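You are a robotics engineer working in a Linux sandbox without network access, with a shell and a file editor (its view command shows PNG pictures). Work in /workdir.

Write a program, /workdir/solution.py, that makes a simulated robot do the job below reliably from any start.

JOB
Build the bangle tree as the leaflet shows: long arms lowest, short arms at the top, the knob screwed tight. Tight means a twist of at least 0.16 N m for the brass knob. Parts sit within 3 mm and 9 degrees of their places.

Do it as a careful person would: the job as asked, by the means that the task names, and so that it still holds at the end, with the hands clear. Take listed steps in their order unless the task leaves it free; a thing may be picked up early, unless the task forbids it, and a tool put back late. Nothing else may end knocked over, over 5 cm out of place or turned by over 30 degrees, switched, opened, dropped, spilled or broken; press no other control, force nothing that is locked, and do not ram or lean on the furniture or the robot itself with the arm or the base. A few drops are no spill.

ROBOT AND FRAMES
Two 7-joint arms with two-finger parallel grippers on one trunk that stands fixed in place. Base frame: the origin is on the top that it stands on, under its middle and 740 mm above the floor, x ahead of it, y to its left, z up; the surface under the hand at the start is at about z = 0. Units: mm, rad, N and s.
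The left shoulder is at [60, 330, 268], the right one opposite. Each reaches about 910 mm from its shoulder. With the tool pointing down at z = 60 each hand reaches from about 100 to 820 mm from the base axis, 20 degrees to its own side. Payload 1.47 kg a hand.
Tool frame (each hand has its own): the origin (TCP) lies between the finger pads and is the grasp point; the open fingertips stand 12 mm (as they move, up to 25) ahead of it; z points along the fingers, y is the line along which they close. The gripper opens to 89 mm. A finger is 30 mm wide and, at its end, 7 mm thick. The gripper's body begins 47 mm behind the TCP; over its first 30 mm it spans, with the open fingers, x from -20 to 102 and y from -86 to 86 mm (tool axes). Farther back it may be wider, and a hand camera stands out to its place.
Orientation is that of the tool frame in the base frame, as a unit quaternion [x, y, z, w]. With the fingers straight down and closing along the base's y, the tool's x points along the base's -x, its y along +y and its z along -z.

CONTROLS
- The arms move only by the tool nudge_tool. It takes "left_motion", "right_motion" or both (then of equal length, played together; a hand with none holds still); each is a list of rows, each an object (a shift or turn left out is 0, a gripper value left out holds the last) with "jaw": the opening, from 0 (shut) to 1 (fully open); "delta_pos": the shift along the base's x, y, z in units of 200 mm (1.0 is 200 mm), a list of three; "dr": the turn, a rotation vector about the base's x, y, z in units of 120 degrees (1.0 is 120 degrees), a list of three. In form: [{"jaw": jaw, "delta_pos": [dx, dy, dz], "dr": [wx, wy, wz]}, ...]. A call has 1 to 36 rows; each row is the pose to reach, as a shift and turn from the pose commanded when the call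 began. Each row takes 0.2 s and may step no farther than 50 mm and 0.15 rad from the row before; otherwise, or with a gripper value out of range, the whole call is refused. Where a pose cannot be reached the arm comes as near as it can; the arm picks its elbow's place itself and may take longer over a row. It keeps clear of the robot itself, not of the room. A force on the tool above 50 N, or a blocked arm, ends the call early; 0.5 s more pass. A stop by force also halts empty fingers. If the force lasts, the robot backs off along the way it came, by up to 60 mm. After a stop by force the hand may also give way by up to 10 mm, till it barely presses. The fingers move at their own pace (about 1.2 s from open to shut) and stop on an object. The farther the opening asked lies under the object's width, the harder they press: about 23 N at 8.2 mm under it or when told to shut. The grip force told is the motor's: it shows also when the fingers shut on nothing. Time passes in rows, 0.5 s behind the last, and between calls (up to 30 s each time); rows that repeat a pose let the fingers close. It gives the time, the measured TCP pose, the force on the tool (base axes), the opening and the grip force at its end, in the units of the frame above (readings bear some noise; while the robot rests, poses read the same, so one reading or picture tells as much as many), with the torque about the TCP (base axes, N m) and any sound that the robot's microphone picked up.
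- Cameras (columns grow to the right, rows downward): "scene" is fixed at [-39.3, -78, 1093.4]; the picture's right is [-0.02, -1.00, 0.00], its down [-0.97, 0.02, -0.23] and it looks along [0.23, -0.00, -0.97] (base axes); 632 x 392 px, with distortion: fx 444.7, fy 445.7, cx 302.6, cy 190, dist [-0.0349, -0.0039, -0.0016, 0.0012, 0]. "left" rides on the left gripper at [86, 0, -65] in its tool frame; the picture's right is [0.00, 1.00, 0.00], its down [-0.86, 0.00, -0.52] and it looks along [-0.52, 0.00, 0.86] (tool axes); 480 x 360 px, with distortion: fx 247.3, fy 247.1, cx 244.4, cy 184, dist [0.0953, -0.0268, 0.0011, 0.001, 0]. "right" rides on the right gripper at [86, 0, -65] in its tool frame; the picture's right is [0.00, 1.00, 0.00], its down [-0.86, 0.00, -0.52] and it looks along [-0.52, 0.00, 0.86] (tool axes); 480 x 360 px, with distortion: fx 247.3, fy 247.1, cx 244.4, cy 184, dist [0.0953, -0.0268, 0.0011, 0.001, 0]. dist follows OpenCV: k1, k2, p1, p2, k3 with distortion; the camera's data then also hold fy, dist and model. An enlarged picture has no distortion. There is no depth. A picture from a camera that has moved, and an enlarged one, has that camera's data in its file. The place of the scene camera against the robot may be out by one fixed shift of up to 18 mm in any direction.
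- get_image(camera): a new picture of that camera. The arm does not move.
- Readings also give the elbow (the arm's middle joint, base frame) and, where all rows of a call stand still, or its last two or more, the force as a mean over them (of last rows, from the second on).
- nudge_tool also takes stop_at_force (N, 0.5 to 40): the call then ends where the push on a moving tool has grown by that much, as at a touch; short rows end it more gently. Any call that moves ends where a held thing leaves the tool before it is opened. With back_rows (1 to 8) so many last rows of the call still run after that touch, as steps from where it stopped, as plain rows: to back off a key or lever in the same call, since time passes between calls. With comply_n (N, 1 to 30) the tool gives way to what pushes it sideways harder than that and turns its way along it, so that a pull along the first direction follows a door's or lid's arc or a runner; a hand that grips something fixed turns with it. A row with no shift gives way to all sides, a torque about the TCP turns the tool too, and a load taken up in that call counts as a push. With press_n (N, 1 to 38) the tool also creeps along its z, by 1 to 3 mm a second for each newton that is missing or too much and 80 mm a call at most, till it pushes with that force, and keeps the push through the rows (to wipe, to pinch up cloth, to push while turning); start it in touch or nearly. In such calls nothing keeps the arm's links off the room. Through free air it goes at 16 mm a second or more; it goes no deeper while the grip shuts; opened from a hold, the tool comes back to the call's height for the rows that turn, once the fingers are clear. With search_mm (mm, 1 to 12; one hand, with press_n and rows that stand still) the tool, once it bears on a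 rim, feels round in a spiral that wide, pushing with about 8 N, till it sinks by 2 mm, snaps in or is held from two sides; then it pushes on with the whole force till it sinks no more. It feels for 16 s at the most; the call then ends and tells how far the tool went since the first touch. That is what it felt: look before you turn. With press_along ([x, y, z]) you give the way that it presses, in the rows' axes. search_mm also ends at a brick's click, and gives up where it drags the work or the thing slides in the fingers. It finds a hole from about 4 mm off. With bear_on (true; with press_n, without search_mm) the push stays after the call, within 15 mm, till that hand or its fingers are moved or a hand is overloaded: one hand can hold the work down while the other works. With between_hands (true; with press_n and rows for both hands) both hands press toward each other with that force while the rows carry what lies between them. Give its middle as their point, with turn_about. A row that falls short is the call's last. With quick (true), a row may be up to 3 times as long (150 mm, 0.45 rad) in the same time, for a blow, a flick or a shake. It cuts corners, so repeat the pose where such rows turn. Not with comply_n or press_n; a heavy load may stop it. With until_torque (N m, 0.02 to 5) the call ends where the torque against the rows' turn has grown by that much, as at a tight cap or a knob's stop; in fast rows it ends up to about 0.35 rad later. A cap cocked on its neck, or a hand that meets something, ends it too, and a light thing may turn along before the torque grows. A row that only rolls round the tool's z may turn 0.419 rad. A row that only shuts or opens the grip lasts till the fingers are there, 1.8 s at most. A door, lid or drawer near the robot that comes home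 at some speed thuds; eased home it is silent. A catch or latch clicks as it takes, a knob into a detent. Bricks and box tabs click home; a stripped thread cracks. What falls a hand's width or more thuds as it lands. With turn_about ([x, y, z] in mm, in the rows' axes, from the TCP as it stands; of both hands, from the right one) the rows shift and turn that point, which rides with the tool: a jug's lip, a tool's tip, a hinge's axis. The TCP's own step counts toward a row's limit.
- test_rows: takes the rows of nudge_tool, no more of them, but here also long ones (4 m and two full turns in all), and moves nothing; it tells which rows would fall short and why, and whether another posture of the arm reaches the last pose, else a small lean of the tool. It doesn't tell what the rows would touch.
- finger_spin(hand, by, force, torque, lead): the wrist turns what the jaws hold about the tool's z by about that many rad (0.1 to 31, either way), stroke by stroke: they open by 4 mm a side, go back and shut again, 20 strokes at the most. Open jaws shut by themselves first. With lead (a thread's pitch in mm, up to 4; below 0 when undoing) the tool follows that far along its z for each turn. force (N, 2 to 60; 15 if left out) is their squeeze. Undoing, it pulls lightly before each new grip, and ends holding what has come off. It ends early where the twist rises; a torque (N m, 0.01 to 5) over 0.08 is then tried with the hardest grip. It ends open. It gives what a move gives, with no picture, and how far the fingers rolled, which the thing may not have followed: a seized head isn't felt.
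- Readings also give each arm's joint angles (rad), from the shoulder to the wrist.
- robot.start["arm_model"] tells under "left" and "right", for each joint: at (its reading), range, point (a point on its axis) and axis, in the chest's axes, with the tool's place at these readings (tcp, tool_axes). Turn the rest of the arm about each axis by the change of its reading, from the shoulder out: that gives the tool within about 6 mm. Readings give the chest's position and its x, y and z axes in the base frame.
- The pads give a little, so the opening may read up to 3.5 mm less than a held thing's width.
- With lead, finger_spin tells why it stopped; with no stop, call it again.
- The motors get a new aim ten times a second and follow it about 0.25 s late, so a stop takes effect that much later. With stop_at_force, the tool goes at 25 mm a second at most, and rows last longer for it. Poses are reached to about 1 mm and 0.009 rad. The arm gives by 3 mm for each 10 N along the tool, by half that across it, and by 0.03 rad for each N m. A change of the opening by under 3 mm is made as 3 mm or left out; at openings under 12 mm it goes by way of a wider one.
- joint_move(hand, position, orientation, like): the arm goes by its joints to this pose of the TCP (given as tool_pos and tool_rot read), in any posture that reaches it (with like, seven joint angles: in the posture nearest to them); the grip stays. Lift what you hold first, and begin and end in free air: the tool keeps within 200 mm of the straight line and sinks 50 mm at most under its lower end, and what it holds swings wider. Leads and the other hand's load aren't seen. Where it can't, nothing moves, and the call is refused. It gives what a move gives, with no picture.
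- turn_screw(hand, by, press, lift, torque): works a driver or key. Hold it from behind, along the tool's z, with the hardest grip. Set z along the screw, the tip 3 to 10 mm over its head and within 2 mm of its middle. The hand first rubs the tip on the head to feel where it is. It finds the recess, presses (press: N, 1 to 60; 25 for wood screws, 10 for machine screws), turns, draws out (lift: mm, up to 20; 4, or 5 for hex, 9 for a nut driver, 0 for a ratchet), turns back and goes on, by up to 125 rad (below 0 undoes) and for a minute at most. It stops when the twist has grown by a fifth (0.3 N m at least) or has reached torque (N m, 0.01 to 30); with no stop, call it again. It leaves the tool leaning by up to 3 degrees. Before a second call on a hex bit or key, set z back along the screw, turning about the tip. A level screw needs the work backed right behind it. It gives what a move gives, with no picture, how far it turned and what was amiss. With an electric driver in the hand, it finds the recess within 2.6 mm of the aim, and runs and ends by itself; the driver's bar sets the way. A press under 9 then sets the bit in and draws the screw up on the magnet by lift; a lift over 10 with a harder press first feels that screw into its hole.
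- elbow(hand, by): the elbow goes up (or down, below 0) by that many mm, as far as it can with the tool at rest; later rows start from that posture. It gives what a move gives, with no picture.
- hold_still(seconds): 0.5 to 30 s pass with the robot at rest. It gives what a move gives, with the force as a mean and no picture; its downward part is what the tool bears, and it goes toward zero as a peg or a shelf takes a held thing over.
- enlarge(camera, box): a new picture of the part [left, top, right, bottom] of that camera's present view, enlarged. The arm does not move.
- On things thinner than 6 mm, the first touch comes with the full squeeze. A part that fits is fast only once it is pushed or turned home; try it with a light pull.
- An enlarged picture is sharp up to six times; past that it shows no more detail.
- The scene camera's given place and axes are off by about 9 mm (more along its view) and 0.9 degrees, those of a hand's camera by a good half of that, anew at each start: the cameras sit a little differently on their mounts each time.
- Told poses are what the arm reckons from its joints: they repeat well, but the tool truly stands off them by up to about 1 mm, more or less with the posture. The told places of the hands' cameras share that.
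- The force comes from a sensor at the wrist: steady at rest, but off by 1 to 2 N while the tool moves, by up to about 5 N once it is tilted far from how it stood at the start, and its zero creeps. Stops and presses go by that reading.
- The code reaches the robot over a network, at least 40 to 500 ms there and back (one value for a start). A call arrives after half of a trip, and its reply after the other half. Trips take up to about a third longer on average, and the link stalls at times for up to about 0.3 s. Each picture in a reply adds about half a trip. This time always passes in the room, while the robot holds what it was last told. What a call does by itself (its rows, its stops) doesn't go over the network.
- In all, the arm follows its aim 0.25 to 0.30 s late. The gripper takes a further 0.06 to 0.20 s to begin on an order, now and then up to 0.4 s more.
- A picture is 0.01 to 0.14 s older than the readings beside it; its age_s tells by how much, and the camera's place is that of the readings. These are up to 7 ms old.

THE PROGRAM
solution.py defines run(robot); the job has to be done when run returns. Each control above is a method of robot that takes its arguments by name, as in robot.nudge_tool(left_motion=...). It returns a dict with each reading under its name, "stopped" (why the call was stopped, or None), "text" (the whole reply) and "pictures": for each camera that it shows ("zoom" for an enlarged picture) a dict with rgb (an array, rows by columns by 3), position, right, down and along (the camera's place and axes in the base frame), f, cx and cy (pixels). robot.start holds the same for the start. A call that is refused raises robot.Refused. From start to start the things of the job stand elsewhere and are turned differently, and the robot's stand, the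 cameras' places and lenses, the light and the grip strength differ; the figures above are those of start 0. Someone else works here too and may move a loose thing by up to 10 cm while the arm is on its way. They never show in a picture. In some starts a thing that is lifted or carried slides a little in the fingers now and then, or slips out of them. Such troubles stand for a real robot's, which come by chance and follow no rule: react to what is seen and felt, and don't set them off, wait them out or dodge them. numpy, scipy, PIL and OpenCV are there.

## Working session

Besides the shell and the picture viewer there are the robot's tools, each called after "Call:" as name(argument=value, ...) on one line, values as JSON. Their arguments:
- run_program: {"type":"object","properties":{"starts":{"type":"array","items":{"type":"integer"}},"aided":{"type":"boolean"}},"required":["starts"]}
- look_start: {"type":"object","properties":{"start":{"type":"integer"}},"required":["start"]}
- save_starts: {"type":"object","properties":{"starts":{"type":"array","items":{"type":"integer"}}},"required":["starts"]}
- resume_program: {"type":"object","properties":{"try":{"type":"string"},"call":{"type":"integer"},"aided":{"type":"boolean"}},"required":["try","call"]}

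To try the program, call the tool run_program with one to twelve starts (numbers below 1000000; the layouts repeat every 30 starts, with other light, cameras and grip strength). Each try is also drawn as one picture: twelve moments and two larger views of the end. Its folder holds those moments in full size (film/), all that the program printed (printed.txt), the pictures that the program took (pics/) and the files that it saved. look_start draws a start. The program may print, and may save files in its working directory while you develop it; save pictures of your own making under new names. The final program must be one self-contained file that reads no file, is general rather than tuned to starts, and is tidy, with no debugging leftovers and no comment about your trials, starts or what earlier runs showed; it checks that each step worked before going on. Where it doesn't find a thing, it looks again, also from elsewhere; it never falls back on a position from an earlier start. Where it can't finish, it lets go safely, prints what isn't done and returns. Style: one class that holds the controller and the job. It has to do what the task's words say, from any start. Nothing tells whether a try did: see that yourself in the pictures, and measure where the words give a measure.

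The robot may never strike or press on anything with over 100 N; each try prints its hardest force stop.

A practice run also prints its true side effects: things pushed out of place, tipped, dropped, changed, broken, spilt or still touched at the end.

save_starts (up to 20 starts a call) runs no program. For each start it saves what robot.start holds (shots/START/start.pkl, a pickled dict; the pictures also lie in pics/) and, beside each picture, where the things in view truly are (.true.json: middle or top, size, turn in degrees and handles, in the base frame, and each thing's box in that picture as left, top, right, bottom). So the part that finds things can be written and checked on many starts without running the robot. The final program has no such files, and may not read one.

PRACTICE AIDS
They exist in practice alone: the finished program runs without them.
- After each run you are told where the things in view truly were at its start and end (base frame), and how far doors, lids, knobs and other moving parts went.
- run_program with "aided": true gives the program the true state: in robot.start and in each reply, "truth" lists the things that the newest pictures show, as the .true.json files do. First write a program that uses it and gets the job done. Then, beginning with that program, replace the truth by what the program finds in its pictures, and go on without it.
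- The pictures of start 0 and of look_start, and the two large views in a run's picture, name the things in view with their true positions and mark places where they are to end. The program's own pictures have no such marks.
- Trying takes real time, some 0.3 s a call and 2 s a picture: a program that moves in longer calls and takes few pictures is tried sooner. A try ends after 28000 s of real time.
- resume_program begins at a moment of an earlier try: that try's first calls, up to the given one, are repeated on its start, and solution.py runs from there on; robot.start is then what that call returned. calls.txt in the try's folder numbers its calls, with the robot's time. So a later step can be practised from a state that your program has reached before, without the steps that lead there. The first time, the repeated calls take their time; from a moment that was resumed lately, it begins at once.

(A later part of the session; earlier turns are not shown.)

```bash
cd /workdir; cat dev/src/a_geometry.py dev/src/b_shapes.py dev/src/c_fit.py
```

```text
"""Builds the bangle tree: dish, three hubs with four arms each, two spools and the knob.

Poses are 4 x 4 matrices in the base frame (mm). Parts are found by colour, then measured by
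laying edge models of them over enlarged pictures from the hand cameras.
"""
from functools import lru_cache
from itertools import product
from types import SimpleNamespace as Record

import cv2
import numpy as np
from numpy.linalg import inv, norm
from scipy.optimize import least_squares
from scipy.spatial import ConvexHull
from scipy.spatial.transform import Rotation

UP = np.array([0.0, 0.0, 1.0])


# ------------------------------------------------------------------ poses

def pose(place=(0, 0, 0), yaw=0.0, pitch=0.0, roll=0.0):
    """A pose from a place and turns in degrees about z, then the new y, then the new x."""
    result = np.eye(4)
    result[:3, :3] = Rotation.from_euler("ZYX", [yaw, pitch, roll], degrees=True).as_matrix()
    result[:3, 3] = place
    return result


def from_vector(vector):
    """A pose from a shift and a rotation vector."""
    result = np.eye(4)
    result[:3, :3] = cv2.Rodrigues(np.array(vector[3:], float))[0]
    result[:3, 3] = vector[:3]
    return result


def to_vector(frame):
    return np.r_[frame[:3, 3], Rotation.from_matrix(frame[:3, :3]).as_rotvec()]


def carry(frame, points):
    return np.asarray(points, float) @ frame[:3, :3].T + frame[:3, 3]


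def shifted(frame, shift):
    result = frame.copy()
    result[:3, 3] += shift
    return result


def heading(vector):
    return np.degrees(np.arctan2(vector[1], vector[0]))


def wrap(angle, period=360.0):
    return (angle + period / 2) % period - period / 2


# ------------------------------------------------------------------ shapes

def box(xs, ys, zs):
    return np.array(list(product(xs, ys, zs)), float)


def ring(radius, z, count=24, start=0.0, end=360.0):
    angles = np.radians(np.linspace(start, end, count + 1))
    return np.c_[radius * np.cos(angles), radius * np.sin(angles), np.full(count + 1, float(z))]


def drum(radius, low, high):
    return np.r_[ring(radius, low), ring(radius, high)]


def square(half, z):
    return np.array([[half, half, z], [-half, half, z], [-half, -half, z], [half, -half, z], [half, half, z]])


def faces(corners):
    """The planes (outward normal, offset) that bound the convex body with these corners."""
    return np.unique(ConvexHull(corners).equations.round(6), axis=0)


def shape(lines, bodies, tubes=(), spacing=1.25):
    """An edge model: polylines, convex bodies that hide them, and tubes (radius, low, high) for outlines."""
    points, tangents = [], []
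    for line in lines:
        line = np.array(line, float)
        for a, b in zip(line[:-1], line[1:]):
            count = max(1, round(norm(b - a) / spacing))
            points += [a + (b - a) * (i + 0.5) / count for i in range(count)]
            tangents += [(b - a) / norm(b - a)] * count
    return Record(points=np.array(points), tangents=np.array(tangents), tubes=tubes, spacing=spacing,
                  pieces=bodies, bodies=[faces(body) for body in bodies], corners=np.vstack(bodies))


def arm_shape(length, head=7.25, half=8.0, bar=4.0, top=17.9, foot=1.8, knee=15.35, hook_x=8.7, hook_z=27.9,
              tip_x=-0.1, tip_z=26.0, toe_x=2.65, toe_z=4.7):
    """An arm along x with its head at the low end and its hook up."""
    a, b, e = -length / 2, -length / 2 + head, length / 2
    lines = [[(a, -half, top), (a, half, top)], [(a, -half, foot), (a, half, foot)],
             [(e - knee, -bar, top), (e - knee, bar, top)], [(e - toe_x, -bar, toe_z), (e - toe_x, bar, toe_z)]]
    for side in (-1, 1):
        w, n = side * half, side * bar
        lines += [[(a, w, z), (b, w, z), (b, n, z), (e - knee, n, z)] for z in (foot, top)]
        lines += [[(x, w, foot), (x, w, top)] for x in (a, b)]
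        lines += [[(e - knee, n, top), (e - hook_x, n, hook_z)], [(e - hook_x + 2, n, 28.5), (e - 2, n, 28.5)],
                  [(e - tip_x, n, tip_z), (e - toe_x, n, toe_z), (e - knee, n, foot)]]
    hook = [(e - x, y, z) for y in (-bar, bar) for x, z in
            ((knee, foot), (knee, top), (hook_x, hook_z), (2, 28.5), (tip_x, tip_z), (toe_x, toe_z))]
    return shape(lines, [box((a, b), (-half, half), (foot, top)), box((a, e - knee), (-bar, bar), (foot, top)),
                         np.array(hook)])


def hub_shape(hole_turn, rim=29.0, top=22.0, hole=4.8, inner=11.1, outer=18.9, half=8.3, neck=4.3, floor=4.0):
    """A hub with T-slots along x and y and a square hole."""
    lip, gap = np.sqrt(rim ** 2 - neck ** 2), np.degrees(np.arcsin(neck / rim))
    side = [(lip, neck, top), (outer, neck, top), (outer, half, top), (inner, half, top)]
    slot = side + [(x, -y, z) for x, y, z in side[::-1]]
    slot += [(lip, -neck, floor), (lip, neck, floor), (lip, neck, top)]
    lines = [carry(pose(yaw=hole_turn), square(hole, top)), ring(rim, 0, 96)]
    for turn in range(0, 360, 90):
        lines += [carry(pose(yaw=turn), slot), ring(rim, top, 30, turn + gap, turn + 90 - gap)]
    return shape(lines, [drum(rim - 0.35, 0, top)], [(rim, 0, top)])


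def spool_shape(rim=24.0, top=32.0, flange=4.5, waist=13.1, hole=7.0):
    lines = [ring(rim, z, 96) for z in (0, flange, top - flange, top)] + [ring(hole, top, 48)]
    tubes = [(rim, 0, flange), (rim, top - flange, top), (waist, flange, top - flange)]
    return shape(lines, [drum(*tube) for tube in tubes], tubes)


def dish_shape(rim=56.0, inside=51.8, edge=13.0, boss=15.8, top=40.0, hole=7.0, low=0.2, brim=39.5):
    lines = [ring(rim, low, 128), ring(rim, edge, 128), ring(inside, edge, 128), ring(boss, brim, 64), ring(hole, top, 48)]
    tubes = [(rim, low, edge), (boss, edge, brim)]
    return shape(lines, [drum(*tube) for tube in tubes], tubes, spacing=2.0)


def knob_shape(rim=23.0, flange=3.9, body=14.55, shoulder=19.8, crown=11.0, top=27.0):
    lines = [ring(rim, 0, 96), ring(rim, flange, 96), ring(body, flange, 64), ring(body, shoulder, 64)]
    tubes = [(rim, 0, flange), (body, flange, shoulder)]
    return shape(lines, [drum(*tubes[0]), np.r_[drum(*tubes[1]), ring(crown, top)]], tubes)


def post_shape(low=16.0, half=4.45, shoulder=181.9, stud=3.0, stud_low=186.0, stud_high=194.5, tip=2.07, top=196.0):
    """The square post with its threaded stud, from the height `low` up."""
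    lines = [[corner, corner + UP * (shoulder - low)] for corner in square(half, low)[:4]]
    lines += [square(half, shoulder), ring(tip, top, 12)]
    bodies = [np.r_[square(half, low), square(half, shoulder), square(stud, stud_low - 1)], drum(stud, shoulder, stud_high)]
    return shape(lines, bodies, [(stud, stud_low, stud_high)])


def foot_shape(rim=74.68, top=15.7, low=3.1, **post):
    post = post_shape(**post)
    disc = shape([ring(rim, top, 160), ring(rim, low, 160)], [drum(rim, low, top)], spacing=3.0)
    return Record(points=np.r_[disc.points, post.points], tangents=np.r_[disc.tangents, post.tangents],
                  tubes=post.tubes, spacing=post.spacing, bodies=disc.bodies + post.bodies, pieces=disc.pieces + post.pieces,
                  corners=np.r_[disc.corners, post.corners])


# ------------------------------------------------------------------ measuring in pictures

def project(view, points):
    """Pixels of base-frame points, and their distance along the view."""
    local = (points - view.frame[:3, 3]) @ view.frame[:3, :3]
    depth = np.maximum(local[..., 2], 1e-3)
    return local[..., :2] / depth[..., None] * view.f + view.centre, depth


def on_plane(view, pixels, height):
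    """Where the rays through these pixels meet the level plane at that height."""
    flat = (np.asarray(pixels, float) - view.centre) / view.f
    rays = np.concatenate([flat, np.ones_like(flat[..., :1])], -1) @ view.frame[:3, :3].T
    eye = view.frame[:3, 3]
    return eye + rays * ((height - eye[2]) / np.minimum(rays[..., 2:], -1e-3))


def lookup(image, pixels):
    pixels = pixels.astype(np.float32)
    return cv2.remap(image, pixels[..., 0], pixels[..., 1], cv2.INTER_LINEAR, borderMode=cv2.BORDER_CONSTANT)


def edge_field(view, blur):
    """Per pixel the colour gradient in doubled-angle form, and its square; with the level of mere grain."""
    if blur not in view.fields:
        smooth = cv2.GaussianBlur(np.log(view.rgb.astype(np.float32) + 12), (0, 0), blur)
        gx, gy = (cv2.Sobel(smooth, -1, dx, 1 - dx, ksize=1) * blur / 2 for dx in (1, 0))
        xx, yy, xy = (gx * gx).sum(2), (gy * gy).sum(2), (gx * gy).sum(2)
        grain = min(5 * np.percentile(xx + yy, 40), 4e-4) + 4e-5
        view.fields[blur] = np.dstack([xx - yy, 2 * xy, xx + yy]), grain
    return view.fields[blur]


def hidden(points, eye, bodies, margin):
    """Which points have one of the convex bodies, grown by margin, between them and the eye."""
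    result = np.zeros(len(points), bool)
    for planes in bodies:
        outside = points @ planes[:, :3].T + planes[:, 3] - margin
        rate = (eye - points) @ planes[:, :3].T
        crossing = -outside / np.where(np.abs(rate) < 1e-9, 1e-9, rate)
        enter = np.where(rate < -1e-9, crossing, 0).max(1)
        leave = np.where(rate >= -1e-9, crossing, 1).min(1)
        result |= np.maximum(enter, 0) < np.minimum(leave, 1)
    return result


def visible_edges(view, model, frame, blockers=(), whole=False):
    """The model's edge points that the view shows (base frame), and their normals in the picture."""
    eye = carry(inv(frame), view.frame[:3, 3])
    points, tangents = [model.points], [model.tangents]
    for radius, low, high in model.tubes:
        if norm(eye[:2]) > radius + 1:
            heights = np.arange(low + model.spacing / 2, high, model.spacing)
            for side in (-1, 1):
                angle = np.arctan2(eye[1], eye[0]) + side * np.arccos(radius / norm(eye[:2]))
                points.append(radius * np.array([np.cos(angle), np.sin(angle), 0]) + heights[:, None] * UP)
                tangents.append(np.tile(UP, (len(heights), 1)))
    points, tangents = np.vstack(points), np.vstack(tangents)
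    grazing = eye - 0.1 * norm(eye) * UP
    keep = ~hidden(points, eye, model.bodies, -0.15) & ~hidden(points, grazing, model.bodies, -0.15)
    points, tangents = carry(frame, points[keep]), tangents[keep] @ frame[:3, :3].T
    pixels, depth = project(view, points)
    along = project(view, points + 0.1 * tangents)[0] - pixels
    length = norm(along, axis=1)
    keep = (length * depth > 0.035 * view.f) & (depth > 20)
    if not whole:
        keep &= ((pixels > 3) & (pixels < np.array(view.rgb.shape[1::-1]) - 4)).all(1)
        for bodies, place in [*view.blockers, *blockers]:
            back = inv(place)
            keep[keep] = ~hidden(carry(back, points[keep]), carry(back, view.frame[:3, 3]), bodies, 0.6)
    return points[keep], along[keep, ::-1] * (1, -1) / length[keep, None]


def doubled(normals):
    return np.c_[normals[:, 0] ** 2 - normals[:, 1] ** 2, 2 * normals[:, 0] * normals[:, 1]]


def search(view, model, frames, reach, blockers=()):
    """The best of these poses, each also shifted along the table by up to `reach`, and its score."""
    pixel = max(project(view, frames[0][:3, 3])[1], 60) / view.f
    step = max(pixel, reach / 12)
    field, grain = edge_field(view, max(0.8, round(0.7 * step / pixel)))
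    field = field[..., :2] / (field[..., 2:] + 2 * grain)
    ticks = np.arange(-int(reach / step), int(reach / step) + 1) * step
    shifts = np.array(list(product(ticks, ticks, [0.0])))
    best = (frames[0], -1.0)
    for frame in frames:
        points, normals = visible_edges(view, model, frame, blockers)
        if len(points) > 10:
            every = len(points) // 150 + 1
            seen = lookup(field, project(view, points[::every] + shifts[:, None])[0])
            scores = np.einsum("spc,pc->s", seen, doubled(normals[::every])) / (seen.shape[1] + 5)
            if scores.max() > best[1]:
                best = (shifted(frame, shifts[scores.argmax()]), scores.max())
    return best


def edge_offsets(view, points, normals, width):
    """For each point the offset in pixels to the likeliest edge along its normal, and a weight for it."""
    field, grain = edge_field(view, 0.8)
    ticks = np.arange(-np.ceil(2.5 * width) - 1, np.ceil(2.5 * width) + 1.5, 0.5)
    seen = lookup(field, project(view, points)[0][:, None] + ticks[:, None] * normals[:, None])
    across = np.einsum("psc,pc->ps", seen[..., :2], doubled(normals))
    across = cv2.GaussianBlur(np.sqrt(np.maximum(across, 0)), (5, 1), 1.0)
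    before, here, after = across[:, :-2], across[:, 1:-1], across[:, 2:]
    is_edge = (here > before) & (here >= after) & (here ** 2 > 0.5 * seen[:, 1:-1, 2])
    offsets = ticks[1:-1] + 0.25 * (after - before) / np.maximum(2 * here - before - after, 1e-9)
    weights = np.where(is_edge, here ** 2 / (here ** 2 + grain) * np.exp(-0.5 * (offsets / width) ** 2), 0)
    pick = np.arange(len(points)), (weights * here ** 0.3).argmax(1)
    return np.where(weights[pick] > 0, offsets[pick], 0), weights[pick]


def fit(views, model, frame, spread, blockers=(), width=1.5):
    """Lays the model's edges on those of the pictures, from up to about `width` mm off.

    `spread` gives the standard deviations (mm, rad; the model's axes) about the given pose. The result
    holds the pose, the share of the edges that was found, their number and the pose's information matrix.
    """
    prior = frame
    stiffness = np.diag(1 / np.array(spread, float) ** 2)
    for width in np.geomspace(width, 0.1, 9):
        information, pull, found = np.zeros((6, 6)), np.zeros(6), []
        for view in views:
            points, normals = visible_edges(view, model, frame, blockers)
            if len(points) < 6:
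                continue
            pixels, depth = project(view, points)
            pixel = depth.mean() / view.f
            offsets, weights = edge_offsets(view, points, normals, max(width / pixel, 0.9))
            sight = np.c_[normals, -((pixels - view.centre) * normals).sum(1) / view.f] * (view.f / depth[:, None])
            sight = sight @ view.frame[:3, :3].T @ frame[:3, :3]
            slopes = np.c_[sight, np.cross(carry(inv(frame), points), sight)]
            scale = 0.15 / max(0.3, 0.07 / pixel, 0.3 * width / pixel) ** 2
            information += scale * (slopes.T * weights) @ slopes
            pull += scale * slopes.T @ (weights * offsets)
            found += list((weights > 0.2) & (np.abs(offsets) < max(1.0, 0.2 / pixel)))
        error = to_vector(inv(prior) @ frame)
        frame = frame @ from_vector(np.linalg.solve(information + stiffness, pull - stiffness @ error))
    return Record(frame=frame, share=np.mean(found) if found else 0.0, count=int(np.sum(found)), information=information)
```

```bash
cd /workdir; cat dev/src/d_find.py dev/src/e_paths.py dev/src/f_room.py
```

```text
# ------------------------------------------------------------------ finding things

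def round_kind(model, colour, count, rings, turns, width, floor):
    return Record(shape=model, colour=colour, count=count, rings=rings, turns=turns, width=width, floor=floor, length=0)


def arm_kind(length, colour):
    return Record(shape=arm_shape(length), colour=colour, count=4, rings=None, width=8.0, floor=3.0, length=length)


# rings: the radii and the height of circles to look for; width and floor: where the fingers take it.
KINDS = {
    "foot": round_kind(foot_shape(), "white", 1, ((74.7,), 15.6), range(0, 90, 15), 8.9, 150.0),
    "dish": round_kind(dish_shape(), "white", 1, ((56.0,), 13.0), (0,), 32.0, 15.0),
    "spool": round_kind(spool_shape(), "white", 2, ((24.0, 7.0), 32.0), (0,), 48.0, 2.5),
    "pale hub": round_kind(hub_shape(0), "wood", 2, ((29.0,), 11.0), range(0, 90, 9), 58.0, 2.5),
    "dark hub": round_kind(hub_shape(45), "dark", 1, ((29.0,), 11.0), range(0, 90, 9), 58.0, 2.5),
    "knob": round_kind(knob_shape(), "brass", 1, ((23.0,), 3.9), (0,), 29.5, 6.5),
    "long arm": arm_kind(103, "green"),
    "medium arm": arm_kind(84, "pink"),
    "short arm": arm_kind(65, "blue"),
}
ON_TABLE = (20, 20, 3, 0.01, 0.01, 0.3)


def tints(view):
    """Per pixel log(red / green), log(blue / green) and log(green), each less that of the table top."""
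    if "tints" not in view.fields:
        logs = np.log(cv2.GaussianBlur(view.rgb.astype(np.float32), (0, 0), 0.8) + 4)
        result = np.dstack([logs[..., 0] - logs[..., 1], logs[..., 2] - logs[..., 1], logs[..., 1]])
        places = np.argwhere(np.ones(result.shape[:2], bool))[::7]
        pixels, wood = result[places[:, 0], places[:, 1]], np.array([0.22, -0.32, 0])
        near = np.where(on_plane(view, places[:, ::-1], 0)[:, 0] < 500, 1, 0.02)
        for width in (0.09, 0.07, 0.05, 0.04, 0.04):
            weights = near * np.exp(-0.5 * (norm(pixels[:, :2] - wood[:2], axis=1) / width) ** 2) + 1e-12
            wood = weights @ pixels / weights.sum()
        view.fields["tints"] = result - wood.astype(np.float32)
    return view.fields["tints"]


def colour_mask(view, colour):
    red, blue, light = np.moveaxis(tints(view), 2, 0)
    return {"green": (red < -0.22) & (blue < -0.2 - 1.1 * red) & (blue > -0.15),
            "blue": (red < -0.28) & (blue > 0.4),
            "pink": (red > -0.06) & (red < 0.22) & (blue > 0.17) & (light > -0.55),
            "white": (red < -0.08) & (red > -0.4) & (blue > 0.15) & (light > -0.3),
            "brass": (blue < -0.15) & (red > -0.2),
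            "dark": (blue > 0.05) & (red > -0.15) & (light < -0.2),
            "wood": np.hypot(red, blue) < 0.15}[colour]


def outline(view, kind, frame):
    """The pixels that a part covers."""
    mask = np.zeros(view.rgb.shape[:2], np.uint8)
    for corners in KINDS[kind].shape.pieces:
        pixels = project(view, carry(frame, corners))[0].clip(-2000, 2000)
        cv2.fillConvexPoly(mask, cv2.convexHull(np.round(pixels * 8).astype(np.int32)), 1, shift=3)
    return mask > 0


def ring_guesses(view, radii, height):
    """Places where circles of these radii show at that height."""
    scale, eye = 1.5, view.frame[:3, 3]
    rows, columns = view.rgb.shape[:2]
    span = on_plane(view, list(product((0, columns), (0, rows))), height)[:, :2].clip(eye[:2] - 550, eye[:2] + 550)
    xs, ys = (np.arange(low, high, scale) for low, high in zip(span.min(0), span.max(0)))
    grid = np.dstack([*np.meshgrid(xs, ys), np.full((len(ys), len(xs)), height)])
    pixels = project(view, grid)[0].astype(np.float32)
    flat = cv2.remap(view.rgb, pixels, None, cv2.INTER_LINEAR, borderMode=cv2.BORDER_REPLICATE)
    field, grain = edge_field(Record(rgb=flat, fields={}), 1.0)
    field = field[..., :2] / (field[..., 2:] + 4 * grain)
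    half = int(radii[0] / scale) + 3
    x, y = np.meshgrid(*[np.arange(-half, half + 1) * scale] * 2)
    kernel = sum(np.exp(-0.5 * ((np.hypot(x, y) - radius) / 1.2) ** 2) / radius for radius in radii)
    angle = 2 * np.arctan2(y, x)
    scores = sum(cv2.filter2D(field[..., i], -1, kernel * part / kernel.sum(), borderType=cv2.BORDER_CONSTANT)
                 for i, part in enumerate((np.cos(angle), np.sin(angle))))
    peaks = (scores == cv2.dilate(scores, np.ones((21, 21)))) & (scores > 0.25)
    return [pose((*place[:2], 0)) for place in grid[peaks][np.argsort(-scores[peaks])[:8]]]


def blob_guesses(view, colour, areas):
    """The middle and the long axis of each patch of that colour with an area (mm2) in that range."""
    count, labels = cv2.connectedComponents(colour_mask(view, colour).astype(np.uint8))
    guesses = []
    for label in np.flatnonzero(np.bincount(labels.ravel())[1:] > 25) + 1:
        points = on_plane(view, np.argwhere(labels == label)[:, ::-1], 12)
        if areas[0] < len(points) * (project(view, points.mean(0))[1] / view.f) ** 2 < areas[1]:
            middle, sides, angle = cv2.minAreaRect(points[:, :2].astype(np.float32))
            guesses.append(pose((*middle, 0), angle + 90 * (sides[1] > sides[0])))
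    return guesses


def looks_right(view, kind, frame):
    """Whether the picture has the part's colour there, wood around it, and for a spool its dark bore."""
    inside = outline(view, kind, frame)
    if inside.sum() < 40 or colour_mask(view, KINDS[kind].colour)[inside].mean() < 0.3:
        return False
    around = (cv2.dilate(inside.astype(np.uint8), np.ones((15, 15))) > 0) & ~inside
    if (colour_mask(view, "wood") & (tints(view)[..., 2] > -0.7))[around].mean() < 0.4:
        return False
    if kind != "spool":
        return True
    bore, face = (np.median(lookup(tints(view)[..., 2], project(view, carry(frame, ring(radius, 32)))[0][None]))
                  for radius in (3, 16))
    return bore < face - 0.15


def recognise(view, kind, guesses, reach):
    """The fit of a part that stands on the table near one of these poses, or None if it isn't plainly there."""
    model = KINDS[kind].shape
    frame, score = search(view, model, guesses, reach)
    if score < 0.45:
        return None
    result = fit([view], model, frame, ON_TABLE, width=2.5)
    share = result.count / max(len(visible_edges(view, model, result.frame, whole=True)[0]), 1)
    result.merit = score * share
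    return result if share > 0.45 and looks_right(view, kind, result.frame) else None


def spot(view, kinds):
    """The parts of these kinds that a picture shows standing on the table."""
    found = []
    for kind in kinds:
        about = KINDS[kind]
        if about.rings:
            guesses, turns, reach = ring_guesses(view, *about.rings), about.turns, 12 if "hub" in kind else 3
        else:
            guesses = blob_guesses(view, about.colour, (5 * about.length, 40 * about.length))
            turns, reach = [flip + turn for flip in (0, 180) for turn in range(-12, 13, 3)], 12
        for guess in guesses:
            inside = outline(view, kind, guess)
            if inside.sum() >= 40 and colour_mask(view, about.colour)[inside].mean() > 0.15:
                seen = recognise(view, kind, [guess @ pose(yaw=turn) for turn in turns], reach)
                found += [Record(kind=kind, frame=levelled(seen.frame), merit=seen.merit)] if seen else []
    return found


def levelled(frame):
    return pose((*frame[:2, 3], 0), heading(frame[:, 0]))


def merge(sightings):
    """One part for each cluster of sightings; of each kind the most convincing ones, as many as there are."""
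    parts = []
    for seen in sorted(sightings, key=lambda seen: -seen.merit):
        same = [part for part in parts if norm(part.frame[:2, 3] - seen.frame[:2, 3]) < 25]
        if not same:
            parts.append(Record(**vars(seen)))
        elif same[0].kind == seen.kind:
            same[0].merit += 0.3 * seen.merit
    parts.sort(key=lambda part: -part.merit)
    return [part for kind in KINDS for part in [part for part in parts if part.kind == kind][:KINDS[kind].count]]


def adjoint(frame):
    """Turns a small motion in the axes of `frame` into the same motion in the axes that it is given in."""
    turn = frame[:3, :3]
    return np.block([[turn, np.cross(frame[:3, 3], turn.T).T], [np.zeros((3, 3)), turn]])


def calibrate(views, parts):
    """For each hand the correction of its camera's told pose that makes the views agree on the parts."""
    hands = sorted({view.hand for view in views})
    spreads = np.r_[[8, 8, 8, 0.015, 0.015, 0.015] * len(hands), [0.3, 0.3, 0.3, 6e-4, 6e-4, 6e-4] * len(views),
                    [30, 30, 0.2, 0.002, 0.002, 0.5] * len(parts)]
    slot = np.eye(len(spreads)).reshape(-1, 6, len(spreads))
    slopes, errors = [], []
    for (i, view), (j, part) in product(enumerate(views, len(hands)), enumerate(parts, len(hands) + len(views))):
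        seen = recognise(view, part.kind, [part.frame], 14)
        if seen:
            root = np.linalg.cholesky(seen.information + 1e-9 * np.eye(6)).T
            slopes.append(root @ (slot[j] - adjoint(inv(seen.frame) @ view.frame) @ (slot[hands.index(view.hand)] + slot[i])))
            errors.append(root @ to_vector(inv(part.frame) @ seen.frame))
    slopes, errors = np.reshape(slopes, (-1, 6, len(spreads))), np.reshape(errors, (-1, 6))
    weights = np.ones(len(errors))
    for _ in range(8):
        weighted = slopes * weights[:, None, None]
        change = np.linalg.solve(np.tensordot(weighted, slopes, ((0, 1), (0, 1))) + np.diag(spreads ** -2.0),
                                 np.tensordot(errors, weighted))
        weights = 1 / (1 + ((slopes @ change - errors) ** 2).sum(1) / 6)
    return dict(zip(hands, map(from_vector, change.reshape(-1, 6))))


# ------------------------------------------------------------------ paths

BASES = {"left": np.array([60.0, 330.0]), "right": np.array([60.0, -330.0])}
SHOULDER_HEIGHT, WRIST = 268.0, (0.0, 0.0, -247.0)
CAMERA = pose((86.3, 0, -65.2)) @ pose(pitch=-31.1) @ pose(yaw=90)


def base_distance(places):
    """How far places on the table are from the nearer arm's base."""
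    return np.min([norm(places - base, axis=-1) for base in BASES.values()], 0)


def tool_pose(place, yaw, lean=0.0):
    """Fingers down, the camera toward `yaw`, the gripper's body leaning toward the camera's side."""
    return pose(place, yaw, lean, 180)


def tool_yaw(tool):
    return heading(tool[:3, 1]) + 90


def between(a, b, share):
    turn = Rotation.from_matrix(b[:3, :3] @ a[:3, :3].T).as_rotvec()
    result = from_vector(np.r_[0, 0, 0, turn * share]) @ a
    result[:3, 3] = a[:3, 3] + (b[:3, 3] - a[:3, 3]) * share
    return result


def gap(a, b):
    """The distance and the angle between two poses."""
    step = to_vector(inv(a) @ b)
    return norm(step[:3]), norm(step[3:])


def polar(base, tool):
    """Radius, bearing, height and the camera's direction against that bearing, about an arm's base."""
    offset = tool[:2, 3] - base
    return np.array([norm(offset), heading(offset), tool[2, 3], wrap(tool_yaw(tool) - heading(offset))])


def swing(base, a, b):
    """Poses from a to b that go round the arm's base and never turn the camera through the wrist's stop."""
    first, last = polar(base, a), polar(base, b)
    slants = [pose(yaw=-tool_yaw(tool)) @ shifted(tool, -tool[:3, 3]) for tool in (a, b)]
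    count = int(max(abs(last - first) / (14, 800 / max(first[0], last[0]), np.inf, 7))) + 2
    poses = []
    for share in np.arange(1, count + 1) / count:
        radius, bearing, height, twist = first + (last - first) * share
        place = carry(pose((*base, height), bearing), (radius, 0, 0))
        poses.append(pose(place, bearing + twist) @ between(*slants, share))
    return poses


def strain(hand, tool):
    """A rough measure of how awkward a pose is for an arm; 100 and more is out of the question."""
    wrist = carry(tool, WRIST) - (*BASES[hand], SHOULDER_HEIGHT)
    radius, bearing, _, twist = polar(BASES[hand], tool)
    twist = max(abs(twist), abs(wrap(tool_yaw(tool) - heading(wrist))))
    limits = ((norm(wrist[:2]), 320, 175), (radius, 240, 70), (norm(wrist), 560, 715), (twist, 40, 181), (abs(bearing), 75, 135))
    shares = [max(0.0, (value - easy) / (limit - easy)) for value, easy, limit in limits]
    return sum(3 * share ** 2 + 100 * (share > 1) for share in shares)


def paced(poses, stride):
    """Poses for one row each along a path, easing in and out."""
    lengths = [max(far / stride, angle / 0.13, 1e-6) for far, angle in map(gap, poses[:-1], poses[1:])]
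    marks = np.r_[0, np.cumsum(lengths)]
    count = int(np.ceil(marks[-1])) + (2 if marks[-1] > 0.3 else 0)
    speeds = np.minimum(np.minimum(np.arange(count), np.arange(count)[::-1]) + 1, 3)
    places = np.interp(np.cumsum(speeds) / speeds.sum() * marks[-1], marks, np.arange(len(poses)))
    legs = np.minimum(places.astype(int), len(poses) - 2)
    return [between(poses[leg], poses[leg + 1], place - leg) for leg, place in zip(legs, places)]


def as_rows(start, poses):
    return [{"delta_pos": ((goal[:3, 3] - start[:3, 3]) / 200).tolist(),
             "dr": (Rotation.from_matrix(goal[:3, :3] @ start[:3, :3].T).as_rotvec() / np.radians(120)).tolist()}
            for goal in poses]


# ------------------------------------------------------------------ what stands in the way

CELL, ORIGIN, GRID = 2.0, np.array([-240.0, -1260.0]), (570, 1050)
MARGINS = (2, 4, 8, 14)


def cells(points):
    index = np.round((points[..., :2] - ORIGIN) / CELL).astype(int).clip(0, np.array(GRID) - 1)
    return index[..., 0], index[..., 1]


def disc(radius):
    x, y = np.mgrid[-radius:radius + 1, -radius:radius + 1]
    return (np.hypot(x, y) <= radius + 0.3).astype(np.uint8)


def stamp(bodies):
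    """A map of heights under convex bodies given by their corners."""
    heights = np.zeros(GRID, np.float32)
    for corners in sorted(bodies, key=lambda corners: corners[:, 2].max()):
        pixels = np.round((corners[:, 1::-1] - ORIGIN[::-1]) / CELL * 8).astype(np.int32)
        cv2.fillConvexPoly(heights, cv2.convexHull(pixels), float(corners[:, 2].max()), shift=3)
    return heights


def large_patches(mask, area):
    _, labels, sizes, _ = cv2.connectedComponentsWithStats(mask.astype(np.uint8), connectivity=4)
    return np.isin(labels, 1 + np.flatnonzero(sizes[1:, cv2.CC_STAT_AREA] > area))


def bare_table(view, parts):
    """The pixels that show the table top, or parts of the job on it."""
    wood = colour_mask(view, "wood") & (edge_field(view, 0.8)[0][..., 2] < 0.005)
    known = cv2.dilate(np.any([outline(view, part.kind, part.frame) for part in parts], 0).astype(np.uint8), disc(6))
    return large_patches(cv2.morphologyEx(wood | known, cv2.MORPH_OPEN, disc(2)), 2500)


def map_room(views, parts):
    """Heights of what is no part of the job, and where the table is bare.

    Boards lean back; the rest stands upright, and is boxed in by groups since some of it has the table's colour.
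    """
    grid = np.dstack([*np.indices(GRID) * CELL + ORIGIN[:, None, None], np.zeros(GRID)])
    bare, seen = np.zeros(GRID, bool), np.zeros(GRID, bool)
    for view in views:
        pixels = project(view, grid)[0]
        bare |= lookup(bare_table(view, parts).astype(np.float32), pixels) > 0.9
        seen |= lookup(np.ones(view.rgb.shape[:2], np.float32), pixels) > 0.9
    top = np.argwhere(large_patches(bare, 15000))
    table = cv2.fillConvexPoly(np.zeros(GRID, np.uint8), cv2.convexHull(top[:, ::-1].astype(np.int32)), 1)
    table = cv2.erode(table, disc(6)) > 0
    ahead = np.maximum.accumulate(table, 0) & (grid[..., 0] > 470)
    covered = (seen & ~bare & (table | ahead) & (grid[..., 0] > 160)).astype(np.uint8)
    covered = cv2.morphologyEx(covered, cv2.MORPH_OPEN, disc(6))
    boards = cv2.dilate(cv2.morphologyEx(covered, cv2.MORPH_OPEN, disc(30)), disc(14)) * covered * ahead
    rise = 2.0 * CELL * np.cumsum(np.maximum.accumulate(boards, 0), 0)
    groups = cv2.connectedComponents(cv2.dilate(covered * (rise == 0), disc(14)))[1] * covered * (rise == 0)
    for group in np.unique(groups)[1:]:
        rows, columns = np.nonzero(groups == group)
        covered[rows.min():rows.max() + 1, columns.min():columns.max() + 1] = 1
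    heights = np.where(rise > 0, np.minimum(rise + 10, 300), 100 * covered)
    return heights.astype(np.float32), table & bare


def tip_lead(opening):
    """How far the fingertips stand ahead of the grasp point."""
    return np.interp(opening, (0, 8, 27, 58, 89), (24.0, 24.2, 23.8, 20.5, 11.6))


def finger_bodies(opening):
    """The two fingers as convex bodies in the tool frame: pad, backing and linkage."""
    inner, tip = opening / 2, tip_lead(opening)
    knee_y, knee_z = (np.interp(opening, (8, 27, 58, 89), values) for values in ((56, 64, 76, 87), (-38, -43, -54, -69)))
    finger = [box((-15.5, 15.5), (inner, inner + 7), (tip - 41, tip)),
              box((-8, 8), (inner + 7, inner + 13.5), (tip - 45, tip - 10)),
              box((-16, 16), (inner + 1, inner + 18), (tip - 37, -47)),
              np.r_[box((-8, 8), (inner + 12,), (tip - 36,)), box((-8, 8), (40, knee_y), (knee_z + 3, knee_z - 15))]]
    return finger + [corners * (1, -1, 1) for corners in finger]


HAND_BODIES = [
    np.r_[box((-26, 26), (-50, 50), (-47,)), box((-37, 37), (-53, 53), (-150,))],
    box((-58, -30), (-25, 25), (-120, -82)),
    np.r_[box((35,), (-6, 6), (-128, -119)), box((82,), (-6, 6), (-97, -86))],
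    np.array([(x, y, z) for y in (-14, 14) for x, z in ((75, -77), (98, -65), (110, -86), (92, -98))], float),
    drum(48, -290, -150),
]


def skin(bodies, spacing):
    """Points all over the surface of convex bodies."""
    points = []
    for corners in bodies:
        for a, b, c in corners[ConvexHull(corners).simplices]:
            count = int(max(norm(a - b), norm(b - c), norm(c - a)) / spacing) + 2
            u, v = np.tril_indices(count + 1)
            points.append(a + np.outer(u, b - a) / count + np.outer(v, c - b) / count)
    points = np.vstack(points)
    return points[np.unique(np.round(points / spacing * 1.3), axis=0, return_index=True)[1]]


@lru_cache(None)
def tool_skin(opening):
    return np.r_[skin(finger_bodies(opening), 4), skin(HAND_BODIES, 7)]


@lru_cache(None)
def part_skin(kind):
    return skin(KINDS[kind].shape.pieces, 5)


def grown(heights):
    """The map of heights grown by each of the margins."""
    maps = [cv2.dilate(heights, disc(round(margin / CELL))) for margin in MARGINS]
    return [np.where(heights > 0, heights + margin, 0) for heights, margin in zip(maps, MARGINS)]


def clearance(maps, points):
    """The widest of the margins that the points keep from everything, or 0."""
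    index, kept = cells(points), 0
    for margin, heights in zip(MARGINS, maps):
        if (points[:, 2] < heights[index]).any():
            break
        kept = margin
    return kept


def arch(path, points, heights):
    """The path raised, in one rise and one fall, so that these points of the tool pass over the heights."""
    needed = []
    for tool in path:
        placed = carry(tool, points)
        needed.append(tool[2, 3] + max(0, (np.maximum(heights[cells(placed)], MARGINS[-1]) - placed[:, 2]).max()))
    needed = np.array(needed)
    needed = np.maximum(needed, np.maximum(np.r_[needed[1:], 0], np.r_[0, needed[:-1]]))
    levels = np.minimum(np.maximum.accumulate(needed), np.maximum.accumulate(needed[::-1])[::-1])
    return [shifted(tool, (level - tool[2, 3]) * UP) for tool, level in zip(path, levels)]
```

```bash
cd /workdir; cat dev/wrap.py dev/mk.sh dev/s.sh dev/l.sh dev/ed.py; cat dev/lib.py; cat dev/sim.py; cat dev/v.py
```

```text
# ======== practice wrapper
import gzip, pickle, time, traceback, os
np.set_printoptions(precision=2, suppress=True, linewidth=200)
LOG = open("log.txt", "w")
def log(*a):
    print(*a, file=LOG, flush=True)
_print = print
def print(*a, **k):
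    if "file" not in k: log("PRINT", *a)
    _print(*a, **k)
def brief(T):
    e = Rotation.from_matrix(T[:3, :3]).as_euler("ZYX", degrees=True)
    return "[%.1f %.1f %.1f|%.1f %.1f %.1f]" % (*T[:3, 3], *e)
def delta(a, b):
    v = to_vector(inv(a) @ b); return "(%.2f %.2f %.2f|%.2f %.2f %.2f)" % (*v[:3], *np.degrees(v[3:]))
def overlay(view, model, T, blockers):
    if not hasattr(view, "im"): view.im = np.ascontiguousarray(view.rgb[:, :, ::-1]).copy()
    P, N = visible_edges(view, model, T, blockers)
    if len(P) < 2: return
    uv, z = project(view, P); o, w = edge_offsets(view, P, N, 1.0)
    for u, oo, ww in zip(uv, o, w):
        c = (0, 255, 0) if ww > 0.2 and abs(oo) < max(1, 0.2 * view.f / z.mean()) else (0, 0, 255)
        cv2.circle(view.im, tuple(int(round(x * 16)) for x in u), 12, c, -1, cv2.LINE_AA, 4)
    cv2.imwrite("v%03d.jpg" % view.number, view.im)
_fit = fit
QUIET = [0]
def fit(views, model, frame, spread, blockers=(), width=1.5):
    r = _fit(views, model, frame, spread, blockers, width)
    if not QUIET[0]:
        name = [k for k in KINDS if KINDS[k].shape.points is model.points]
        log("      fit", [getattr(v, "number", -1) for v in views], name[:1], "share %.2f n %d" % (r.share, r.count), delta(frame, r.frame), brief(r.frame))
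        for v in views:
            if hasattr(v, "number"): overlay(v, model, r.frame, blockers)
    return r
def _quiet(f):
    def g(*a, **k):
        QUIET[0] += 1
        try: return f(*a, **k)
        finally: QUIET[0] -= 1
    return g
spot, calibrate, recognise = _quiet(spot), _quiet(calibrate), _quiet(recognise)
class Dev(TreeBuilder):
    shots = 0; calls = 0
    def call(self, control, **a):
        super().call(control, **a); r = self.reply; h = self.hand
        if control == "hold_still": return
        n = len(a.get(h + "_motion", []))
        extra = "|".join(l for l in r["text"].split("\n") if l and not l.startswith(("left_", "right_", "chest", "time_s", "left joints", "right joints"))).split("; the commanded pose")[0]
        log("    t%.1f" % r["time_s"], h[0], control[:5], n, brief(self.tool()), "F", np.round(r[h + "_contact_force"], 1), "o", r[h + "_opening"], "j3 %.1f j7 %.1f e %.0f" % (r[h + "_joint angles"][2], r[h + "_joint angles"][6], r[h + "_elbow"][2]), extra[:300])
    def play(self, poses, **o):
        ok = super().play(poses, **o)
        g = self.tool()[:3, 3] - poses[-1][:3, 3]
        if 0: log("        off", g, "%.2f deg" % np.degrees(gap(self.tool(), poses[-1])[1]))
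        return ok
    def look(self, corners=None):
        v = super().look(corners); self.shots += 1; v.number = self.shots
        self.kept.append({k: getattr(v, k) for k in ("rgb", "f", "centre", "frame", "hand", "blockers", "number")})
        return v
    kept = []
    def in_reach(self, stops):
        ok = super().in_reach(stops)
        if not ok: log("    not in reach", self.hand[0], len(stops), brief(stops[-1]), " ".join(self.robot.last["text"].split())[:330])
        return ok
    def choose(self, plans, *a):
        p = super().choose(plans, *a)
        if p: log("  plan", p.part.kind, p.hand, "tree" if p.for_tree else "DETOUR", "cost %.1f" % p.cost, "take", brief(p.part.frame @ p.taking), "give", brief(p.goal @ p.holding))
        return p
    def choose_site(self):
        s = super().choose_site(); log("  site", brief(s), "from", brief(self.foot.frame)); return s
    def advance(self):
        save_state(self); log("STEP", len(self.built), TREE[len(self.built)][0] if self.site_ready else "-", "t", self.reply["time_s"], "call", self.robot.n); return super().advance()
    def survey(self):
        t = time.process_time(); super().survey()
        log("survey cpu %.0f" % (time.process_time() - t), {h: to_vector(m) * [1, 1, 1, 57.3, 57.3, 57.3] for h, m in self.mounts.items()})
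        for p in (self.foot, *self.loose): log("  ", p.kind, brief(p.frame), "%.2f" % p.merit)
        if self.missing(): print("missing", self.missing())
        pickle.dump(dict(room=self.room.astype(np.float16), table=self.table, parts=[(p.kind, p.frame) for p in (self.foot, *self.loose)], mounts=self.mounts, n=self.shots - 2), open("survey.pkl", "wb"))
class Proxy:
    def __init__(self, robot): self.r = robot; self.n = 0; self.wall = {}; self.start = robot.start; self.Refused = robot.Refused
    def __getattr__(self, name):
        def f(**k):
            t = time.time(); self.n += 1
            try:
                self.last = getattr(self.r, name)(**k); return self.last
            finally:
                w = self.wall.setdefault(name, [0, 0.0]); w[0] += 1; w[1] = round(w[1] + time.time() - t, 1)
        return f
def save_state(d):
    os.makedirs("states", exist_ok=True)
    S = {k: v for k, v in vars(d).items() if k not in ("robot", "kept", "insist")}
    S["room"] = d.room.astype(np.float16); S["reserved"] = d.reserved.astype(np.float16); S["lenses"] = {h: {**l, "rgb": np.zeros(l["rgb"].shape[:2] + (0,))} for h, l in d.lenses.items()}; S["reply"] = {k: v for k, v in d.reply.items() if k != "pictures"}
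    pickle.dump(S, gzip.open("states/%d.pkl" % d.robot.n, "wb", 1))
RESUME = None
def run(robot):
    robot = Proxy(robot)
    if RESUME:
        d = Dev.__new__(Dev); vars(d).update(pickle.load(gzip.open("/workdir/runs/%s/states/%d.pkl" % RESUME, "rb")))
        d.robot = robot; d.room = d.room.astype(np.float32); d.reserved = d.reserved.astype(np.float32); robot.n = RESUME[1]
    else:
        d = Dev(robot)
    t = time.time()
    try:
        JOB(d)
    except Exception:
        log(traceback.format_exc()[-700:]); print(traceback.format_exc().strip().split("\n")[-1][:200])
    pickle.dump(d.kept, open("views.pkl", "wb"))
    log("wall", round(time.time() - t), "cpu", round(time.process_time()), robot.wall)
def JOB(d):
    d.build()
#!/bin/bash
cd /workdir; cat dev/src/*.py > solution.py
if [ "$1" != final ]; then cat dev/wrap.py >> solution.py; [ -n "$1" ] && cat "$1" >> solution.py; fi
python3 -c "import ast;ast.parse(open('/workdir/solution.py').read())"
#!/bin/bash
# s.sh run start : one line per step
f=$(printf "/workdir/runs/%03d_start%s/log.txt" $1 $2)
awk '/^STEP/{if(l)print l; l=$0; nr=0; sub(/^STEP /,"",l); sub(/ call /," c",l)} /^  plan/{s=$0; sub(/ take.*/,"",s); sub(/^  plan /,"",s); gsub(/cost /,"",s); l=l" |"s} /not in reach/{nr++; if(nr%5==1) l=l" ?"} /STOP|stopped in row/{l=l" s"} /^PRINT/{s=$0; sub(/PRINT (Setback: )?/,"",s); l=l" !!"s} END{print l}' $f | cut -c1-${W:-170}
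#!/bin/bash
# l.sh run start [from-pattern] [lines]
f=$(printf "/workdir/runs/%03d_start%s/log.txt" $1 $2)
grep -v "^        off" $f | sed -n "/${3:-^STEP}/,\$p" | sed 's/ \+/ /g; s/stopped in row/STOP/; s/([a-z]* hand): the force on the tool changed.*//; s/-0\.0\b/0/g; s/\b0\.0\b/0/g; s/0\.00/0/g; s/nudge //' | cut -c1-${W:-175} | head -${4:-100}
def sub(name, old, new, count=1):
    p=f'/workdir/dev/src/{name}.py' if '/' not in name else name; s=open(p).read()
    assert old in s, (name, old[:60])
    assert count!=1 or s.count(old)==1, ('many', name, old[:60])
    open(p,'w').write(s.replace(old,new))
def span(name, start, end, new):
    p=f'/workdir/dev/src/{name}.py' if '/' not in name else name; s=open(p).read()
    i=s.index(start); j=s.index(end,i+1) if end else len(s)
    open(p,'w').write(s[:i]+new+s[j:])
import glob,pickle,json,sys,time
sys.path.insert(0,'/workdir/dev')
for _f in sorted(glob.glob('/workdir/dev/src/*.py')): exec(compile(open(_f).read(),_f,'exec'))
np.set_printoptions(precision=2,suppress=True,linewidth=170)
def camT(p):
    T=np.eye(4); M=np.c_[p['right'],p['down'],p['along']]; u,_,v=np.linalg.svd(M); T[:3,:3]=u@v; T[:3,3]=p['position']; return T
def mkview(p,X=np.eye(4)):
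    return Record(rgb=p['rgb'],f=p['f'],centre=np.array([p['cx'],p['cy']]),frame=camT(p)@X,told=camT(p),fields={},blockers=[])
def toolT(p,q):
    T=np.eye(4); T[:3,:3]=Rotation.from_quat(q).as_matrix(); T[:3,3]=p; return T
def draw(view,items,k=1,txt=None,blockers=()):
    im=cv2.resize(np.ascontiguousarray(view.rgb[:,:,::-1]),None,fx=k,fy=k,interpolation=cv2.INTER_CUBIC)
    for model,T in items:
        P,N=visible_edges(view,model,T,blockers)
        if not len(P): continue
        uv,z=project(view,P); o,w=edge_offsets(view,P,N,1.0)
        for u,oo,ww in zip(uv,o,w):
            c=(0,255,0) if ww>0.2 and abs(oo)<max(1,0.2*view.f/z.mean()) else (0,0,255)
            cv2.circle(im,tuple(int(round(((x+0.5)*k-0.5)*16)) for x in u),16,c,-1,cv2.LINE_AA,4)
    if txt: cv2.putText(im,txt,(4,16),0,0.5,(0,255,255),1,cv2.LINE_AA)
    return im
def tile(ims,cols,out):
    H=max(i.shape[0] for i in ims); W=max(i.shape[1] for i in ims); T=[]
    for i in ims:
        c=np.zeros((H,W,3),np.uint8); c[:i.shape[0],:i.shape[1]]=i; T.append(c)
    while len(T)%cols: T.append(np.zeros_like(T[0]))
    cv2.imwrite(out,np.vstack([np.hstack(T[i:i+cols]) for i in range(0,len(T),cols)]))
def loadviews(n,s,fix=True):
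    run=f'/workdir/runs/{n:03d}_start{s}'; V={k['number']:Record(**k,fields={}) for k in pickle.load(open(run+'/views.pkl','rb'))}
    S=pickle.load(open(run+'/survey.pkl','rb'))
    if fix:
        for i,v in V.items():
            if i<=S.get('n',9): v.frame=v.frame@S['mounts'][v.hand]
    return V,S
def offline(n,s):
    S=pickle.load(open(f'/workdir/runs/{n:03d}_start{s}/survey.pkl','rb'))
    b=TreeBuilder(Record(start={'pictures':{'left':None,'right':None}})); b.hand='right'
    b.room=S['room'].astype(np.float32); b.room[b.room==330]=0; b.room=np.maximum(b.room,stamp(ROBOT)); b.table=S['table']; P=[Record(kind=k,frame=f) for k,f in S['parts']]; b.foot=P[0]; b.loose=P[1:]
    return b
def showmap(H,table,parts):
    im=cv2.applyColorMap((np.sqrt(H/300).clip(0,1)*255).astype(np.uint8),cv2.COLORMAP_JET); im[H==0]=90; im[(table>0)&(H==0)]=255
    S=stamp([carry(p.frame,c) for p in parts for c in KINDS[p.kind].shape.pieces]); im[S>0]=(0,0,0)
    return np.ascontiguousarray(im[::-1,::-1][60:500,150:950])
import gzip
def loadstate(n,s,c):
    b=TreeBuilder.__new__(TreeBuilder); vars(b).update(pickle.load(gzip.open(f'/workdir/runs/{n:03d}_start{s}/states/{c}.pkl','rb')))
    b.room=b.room.astype(np.float32); b.reserved=b.reserved.astype(np.float32); return b
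def br(T):
    e=Rotation.from_matrix(T[:3,:3]).as_euler('ZYX',degrees=True); return "[%.1f %.1f %.1f|%.1f %.1f %.1f]"%(*T[:3,3],*e)
# offline dry run of the planning on surveyed layouts
exec(open('/workdir/dev/lib.py').read())
def br(T):
    e=Rotation.from_matrix(T[:3,:3]).as_euler('ZYX',degrees=True); return "[%.0f %.0f %.0f|%.0f %.0f %.0f]"%(*T[:3,3],*e)
class Dry(TreeBuilder):
    def use(self,h): self.hand=h
    def in_reach(self,s): return True
    def take(self,plan):
        self.out.append('%s%s%s:%.1f'%(plan.hand[0],'' if plan.for_tree else '>',''.join(w[0] for w in plan.part.kind.split()) if ' ' in plan.part.kind else plan.part.kind[:2],plan.cost))
        if VERB: print('  ',self.out[-1],br(plan.part.frame@plan.taking),br(plan.goal@plan.holding))
        plan.part.grip=inv(plan.holding); self.forget(plan.part); self.load=plan.part; self.plan=plan; return True
    def set_down(self,place,h=0): self.load.frame=place; self.loose.append(self.load); self.load=None
    def insert(self): pass
    def holding(self): return True
    def screw_down(self): return True
    def release(self): self.load=None
    def inspect_tree(self,s): return True
    def follow(self,*a): pass
    def lower(self,*a): pass
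    def aim(self): return np.eye(4)
    def tool(self): return self.plan.goal@self.plan.holding
    def measure_foot(self): self.out.append('FOOT'+br(self.foot.frame))
    def recover(self): raise SystemError
    def finish(self): pass
VERB='-v' in sys.argv
ims=[]
for a in sys.argv[1:]:
    if a=='-v': continue
    n,s=map(int,a.split(':')); o=offline(n,s); b=Dry.__new__(Dry); vars(b).update(vars(o)); b.out=[]; t=time.process_time()
    m0=showmap(b.room,b.table,[b.foot,*b.loose])
    try:
        b.prepare_site(); m1=showmap(b.room,b.table,[b.foot,*b.loose]); ims+=[m0,m1]; b.build()
    except (SystemError,RuntimeError) as e: print('FAIL',e)
    print(s,len(b.built),'cpu %.0f'%(time.process_time()-t),' '.join(b.out))
if ims: tile([cv2.resize(i,None,fx=.6,fy=.6,interpolation=cv2.INTER_AREA) for i in ims],4 if len(ims)>2 else 2,'/workdir/pics/a.png')
import sys,cv2,glob,os,numpy as np
run=glob.glob(f'/workdir/runs/{int(sys.argv[1]):03d}_start'+(sys.argv[2]))[0]
import pickle
ims=[]; K=None
for a in sys.argv[3:]:
    raw=a.endswith('r'); n=int(a.rstrip('r')); im=None if raw or not os.path.exists(f"{run}/v{n:03d}.jpg") else cv2.imread(f'{run}/v{n:03d}.jpg')
    if im is None:
        K=K or {k['number']:k for k in pickle.load(open(run+'/views.pkl','rb'))}; im=np.ascontiguousarray(K[n]['rgb'][:,:,::-1])
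    cv2.putText(im,a,(4,16),0,0.6,(0,255,255),2); ims.append(im)
cols=3 if len(ims)>4 or len(ims)==3 else 2
cols=min(cols,len(ims))
while len(ims)%cols: ims.append(ims[0]*0)
cv2.imwrite('/workdir/pics/a.png',np.vstack([np.hstack(ims[i:i+cols]) for i in range(0,len(ims),cols)]))
```

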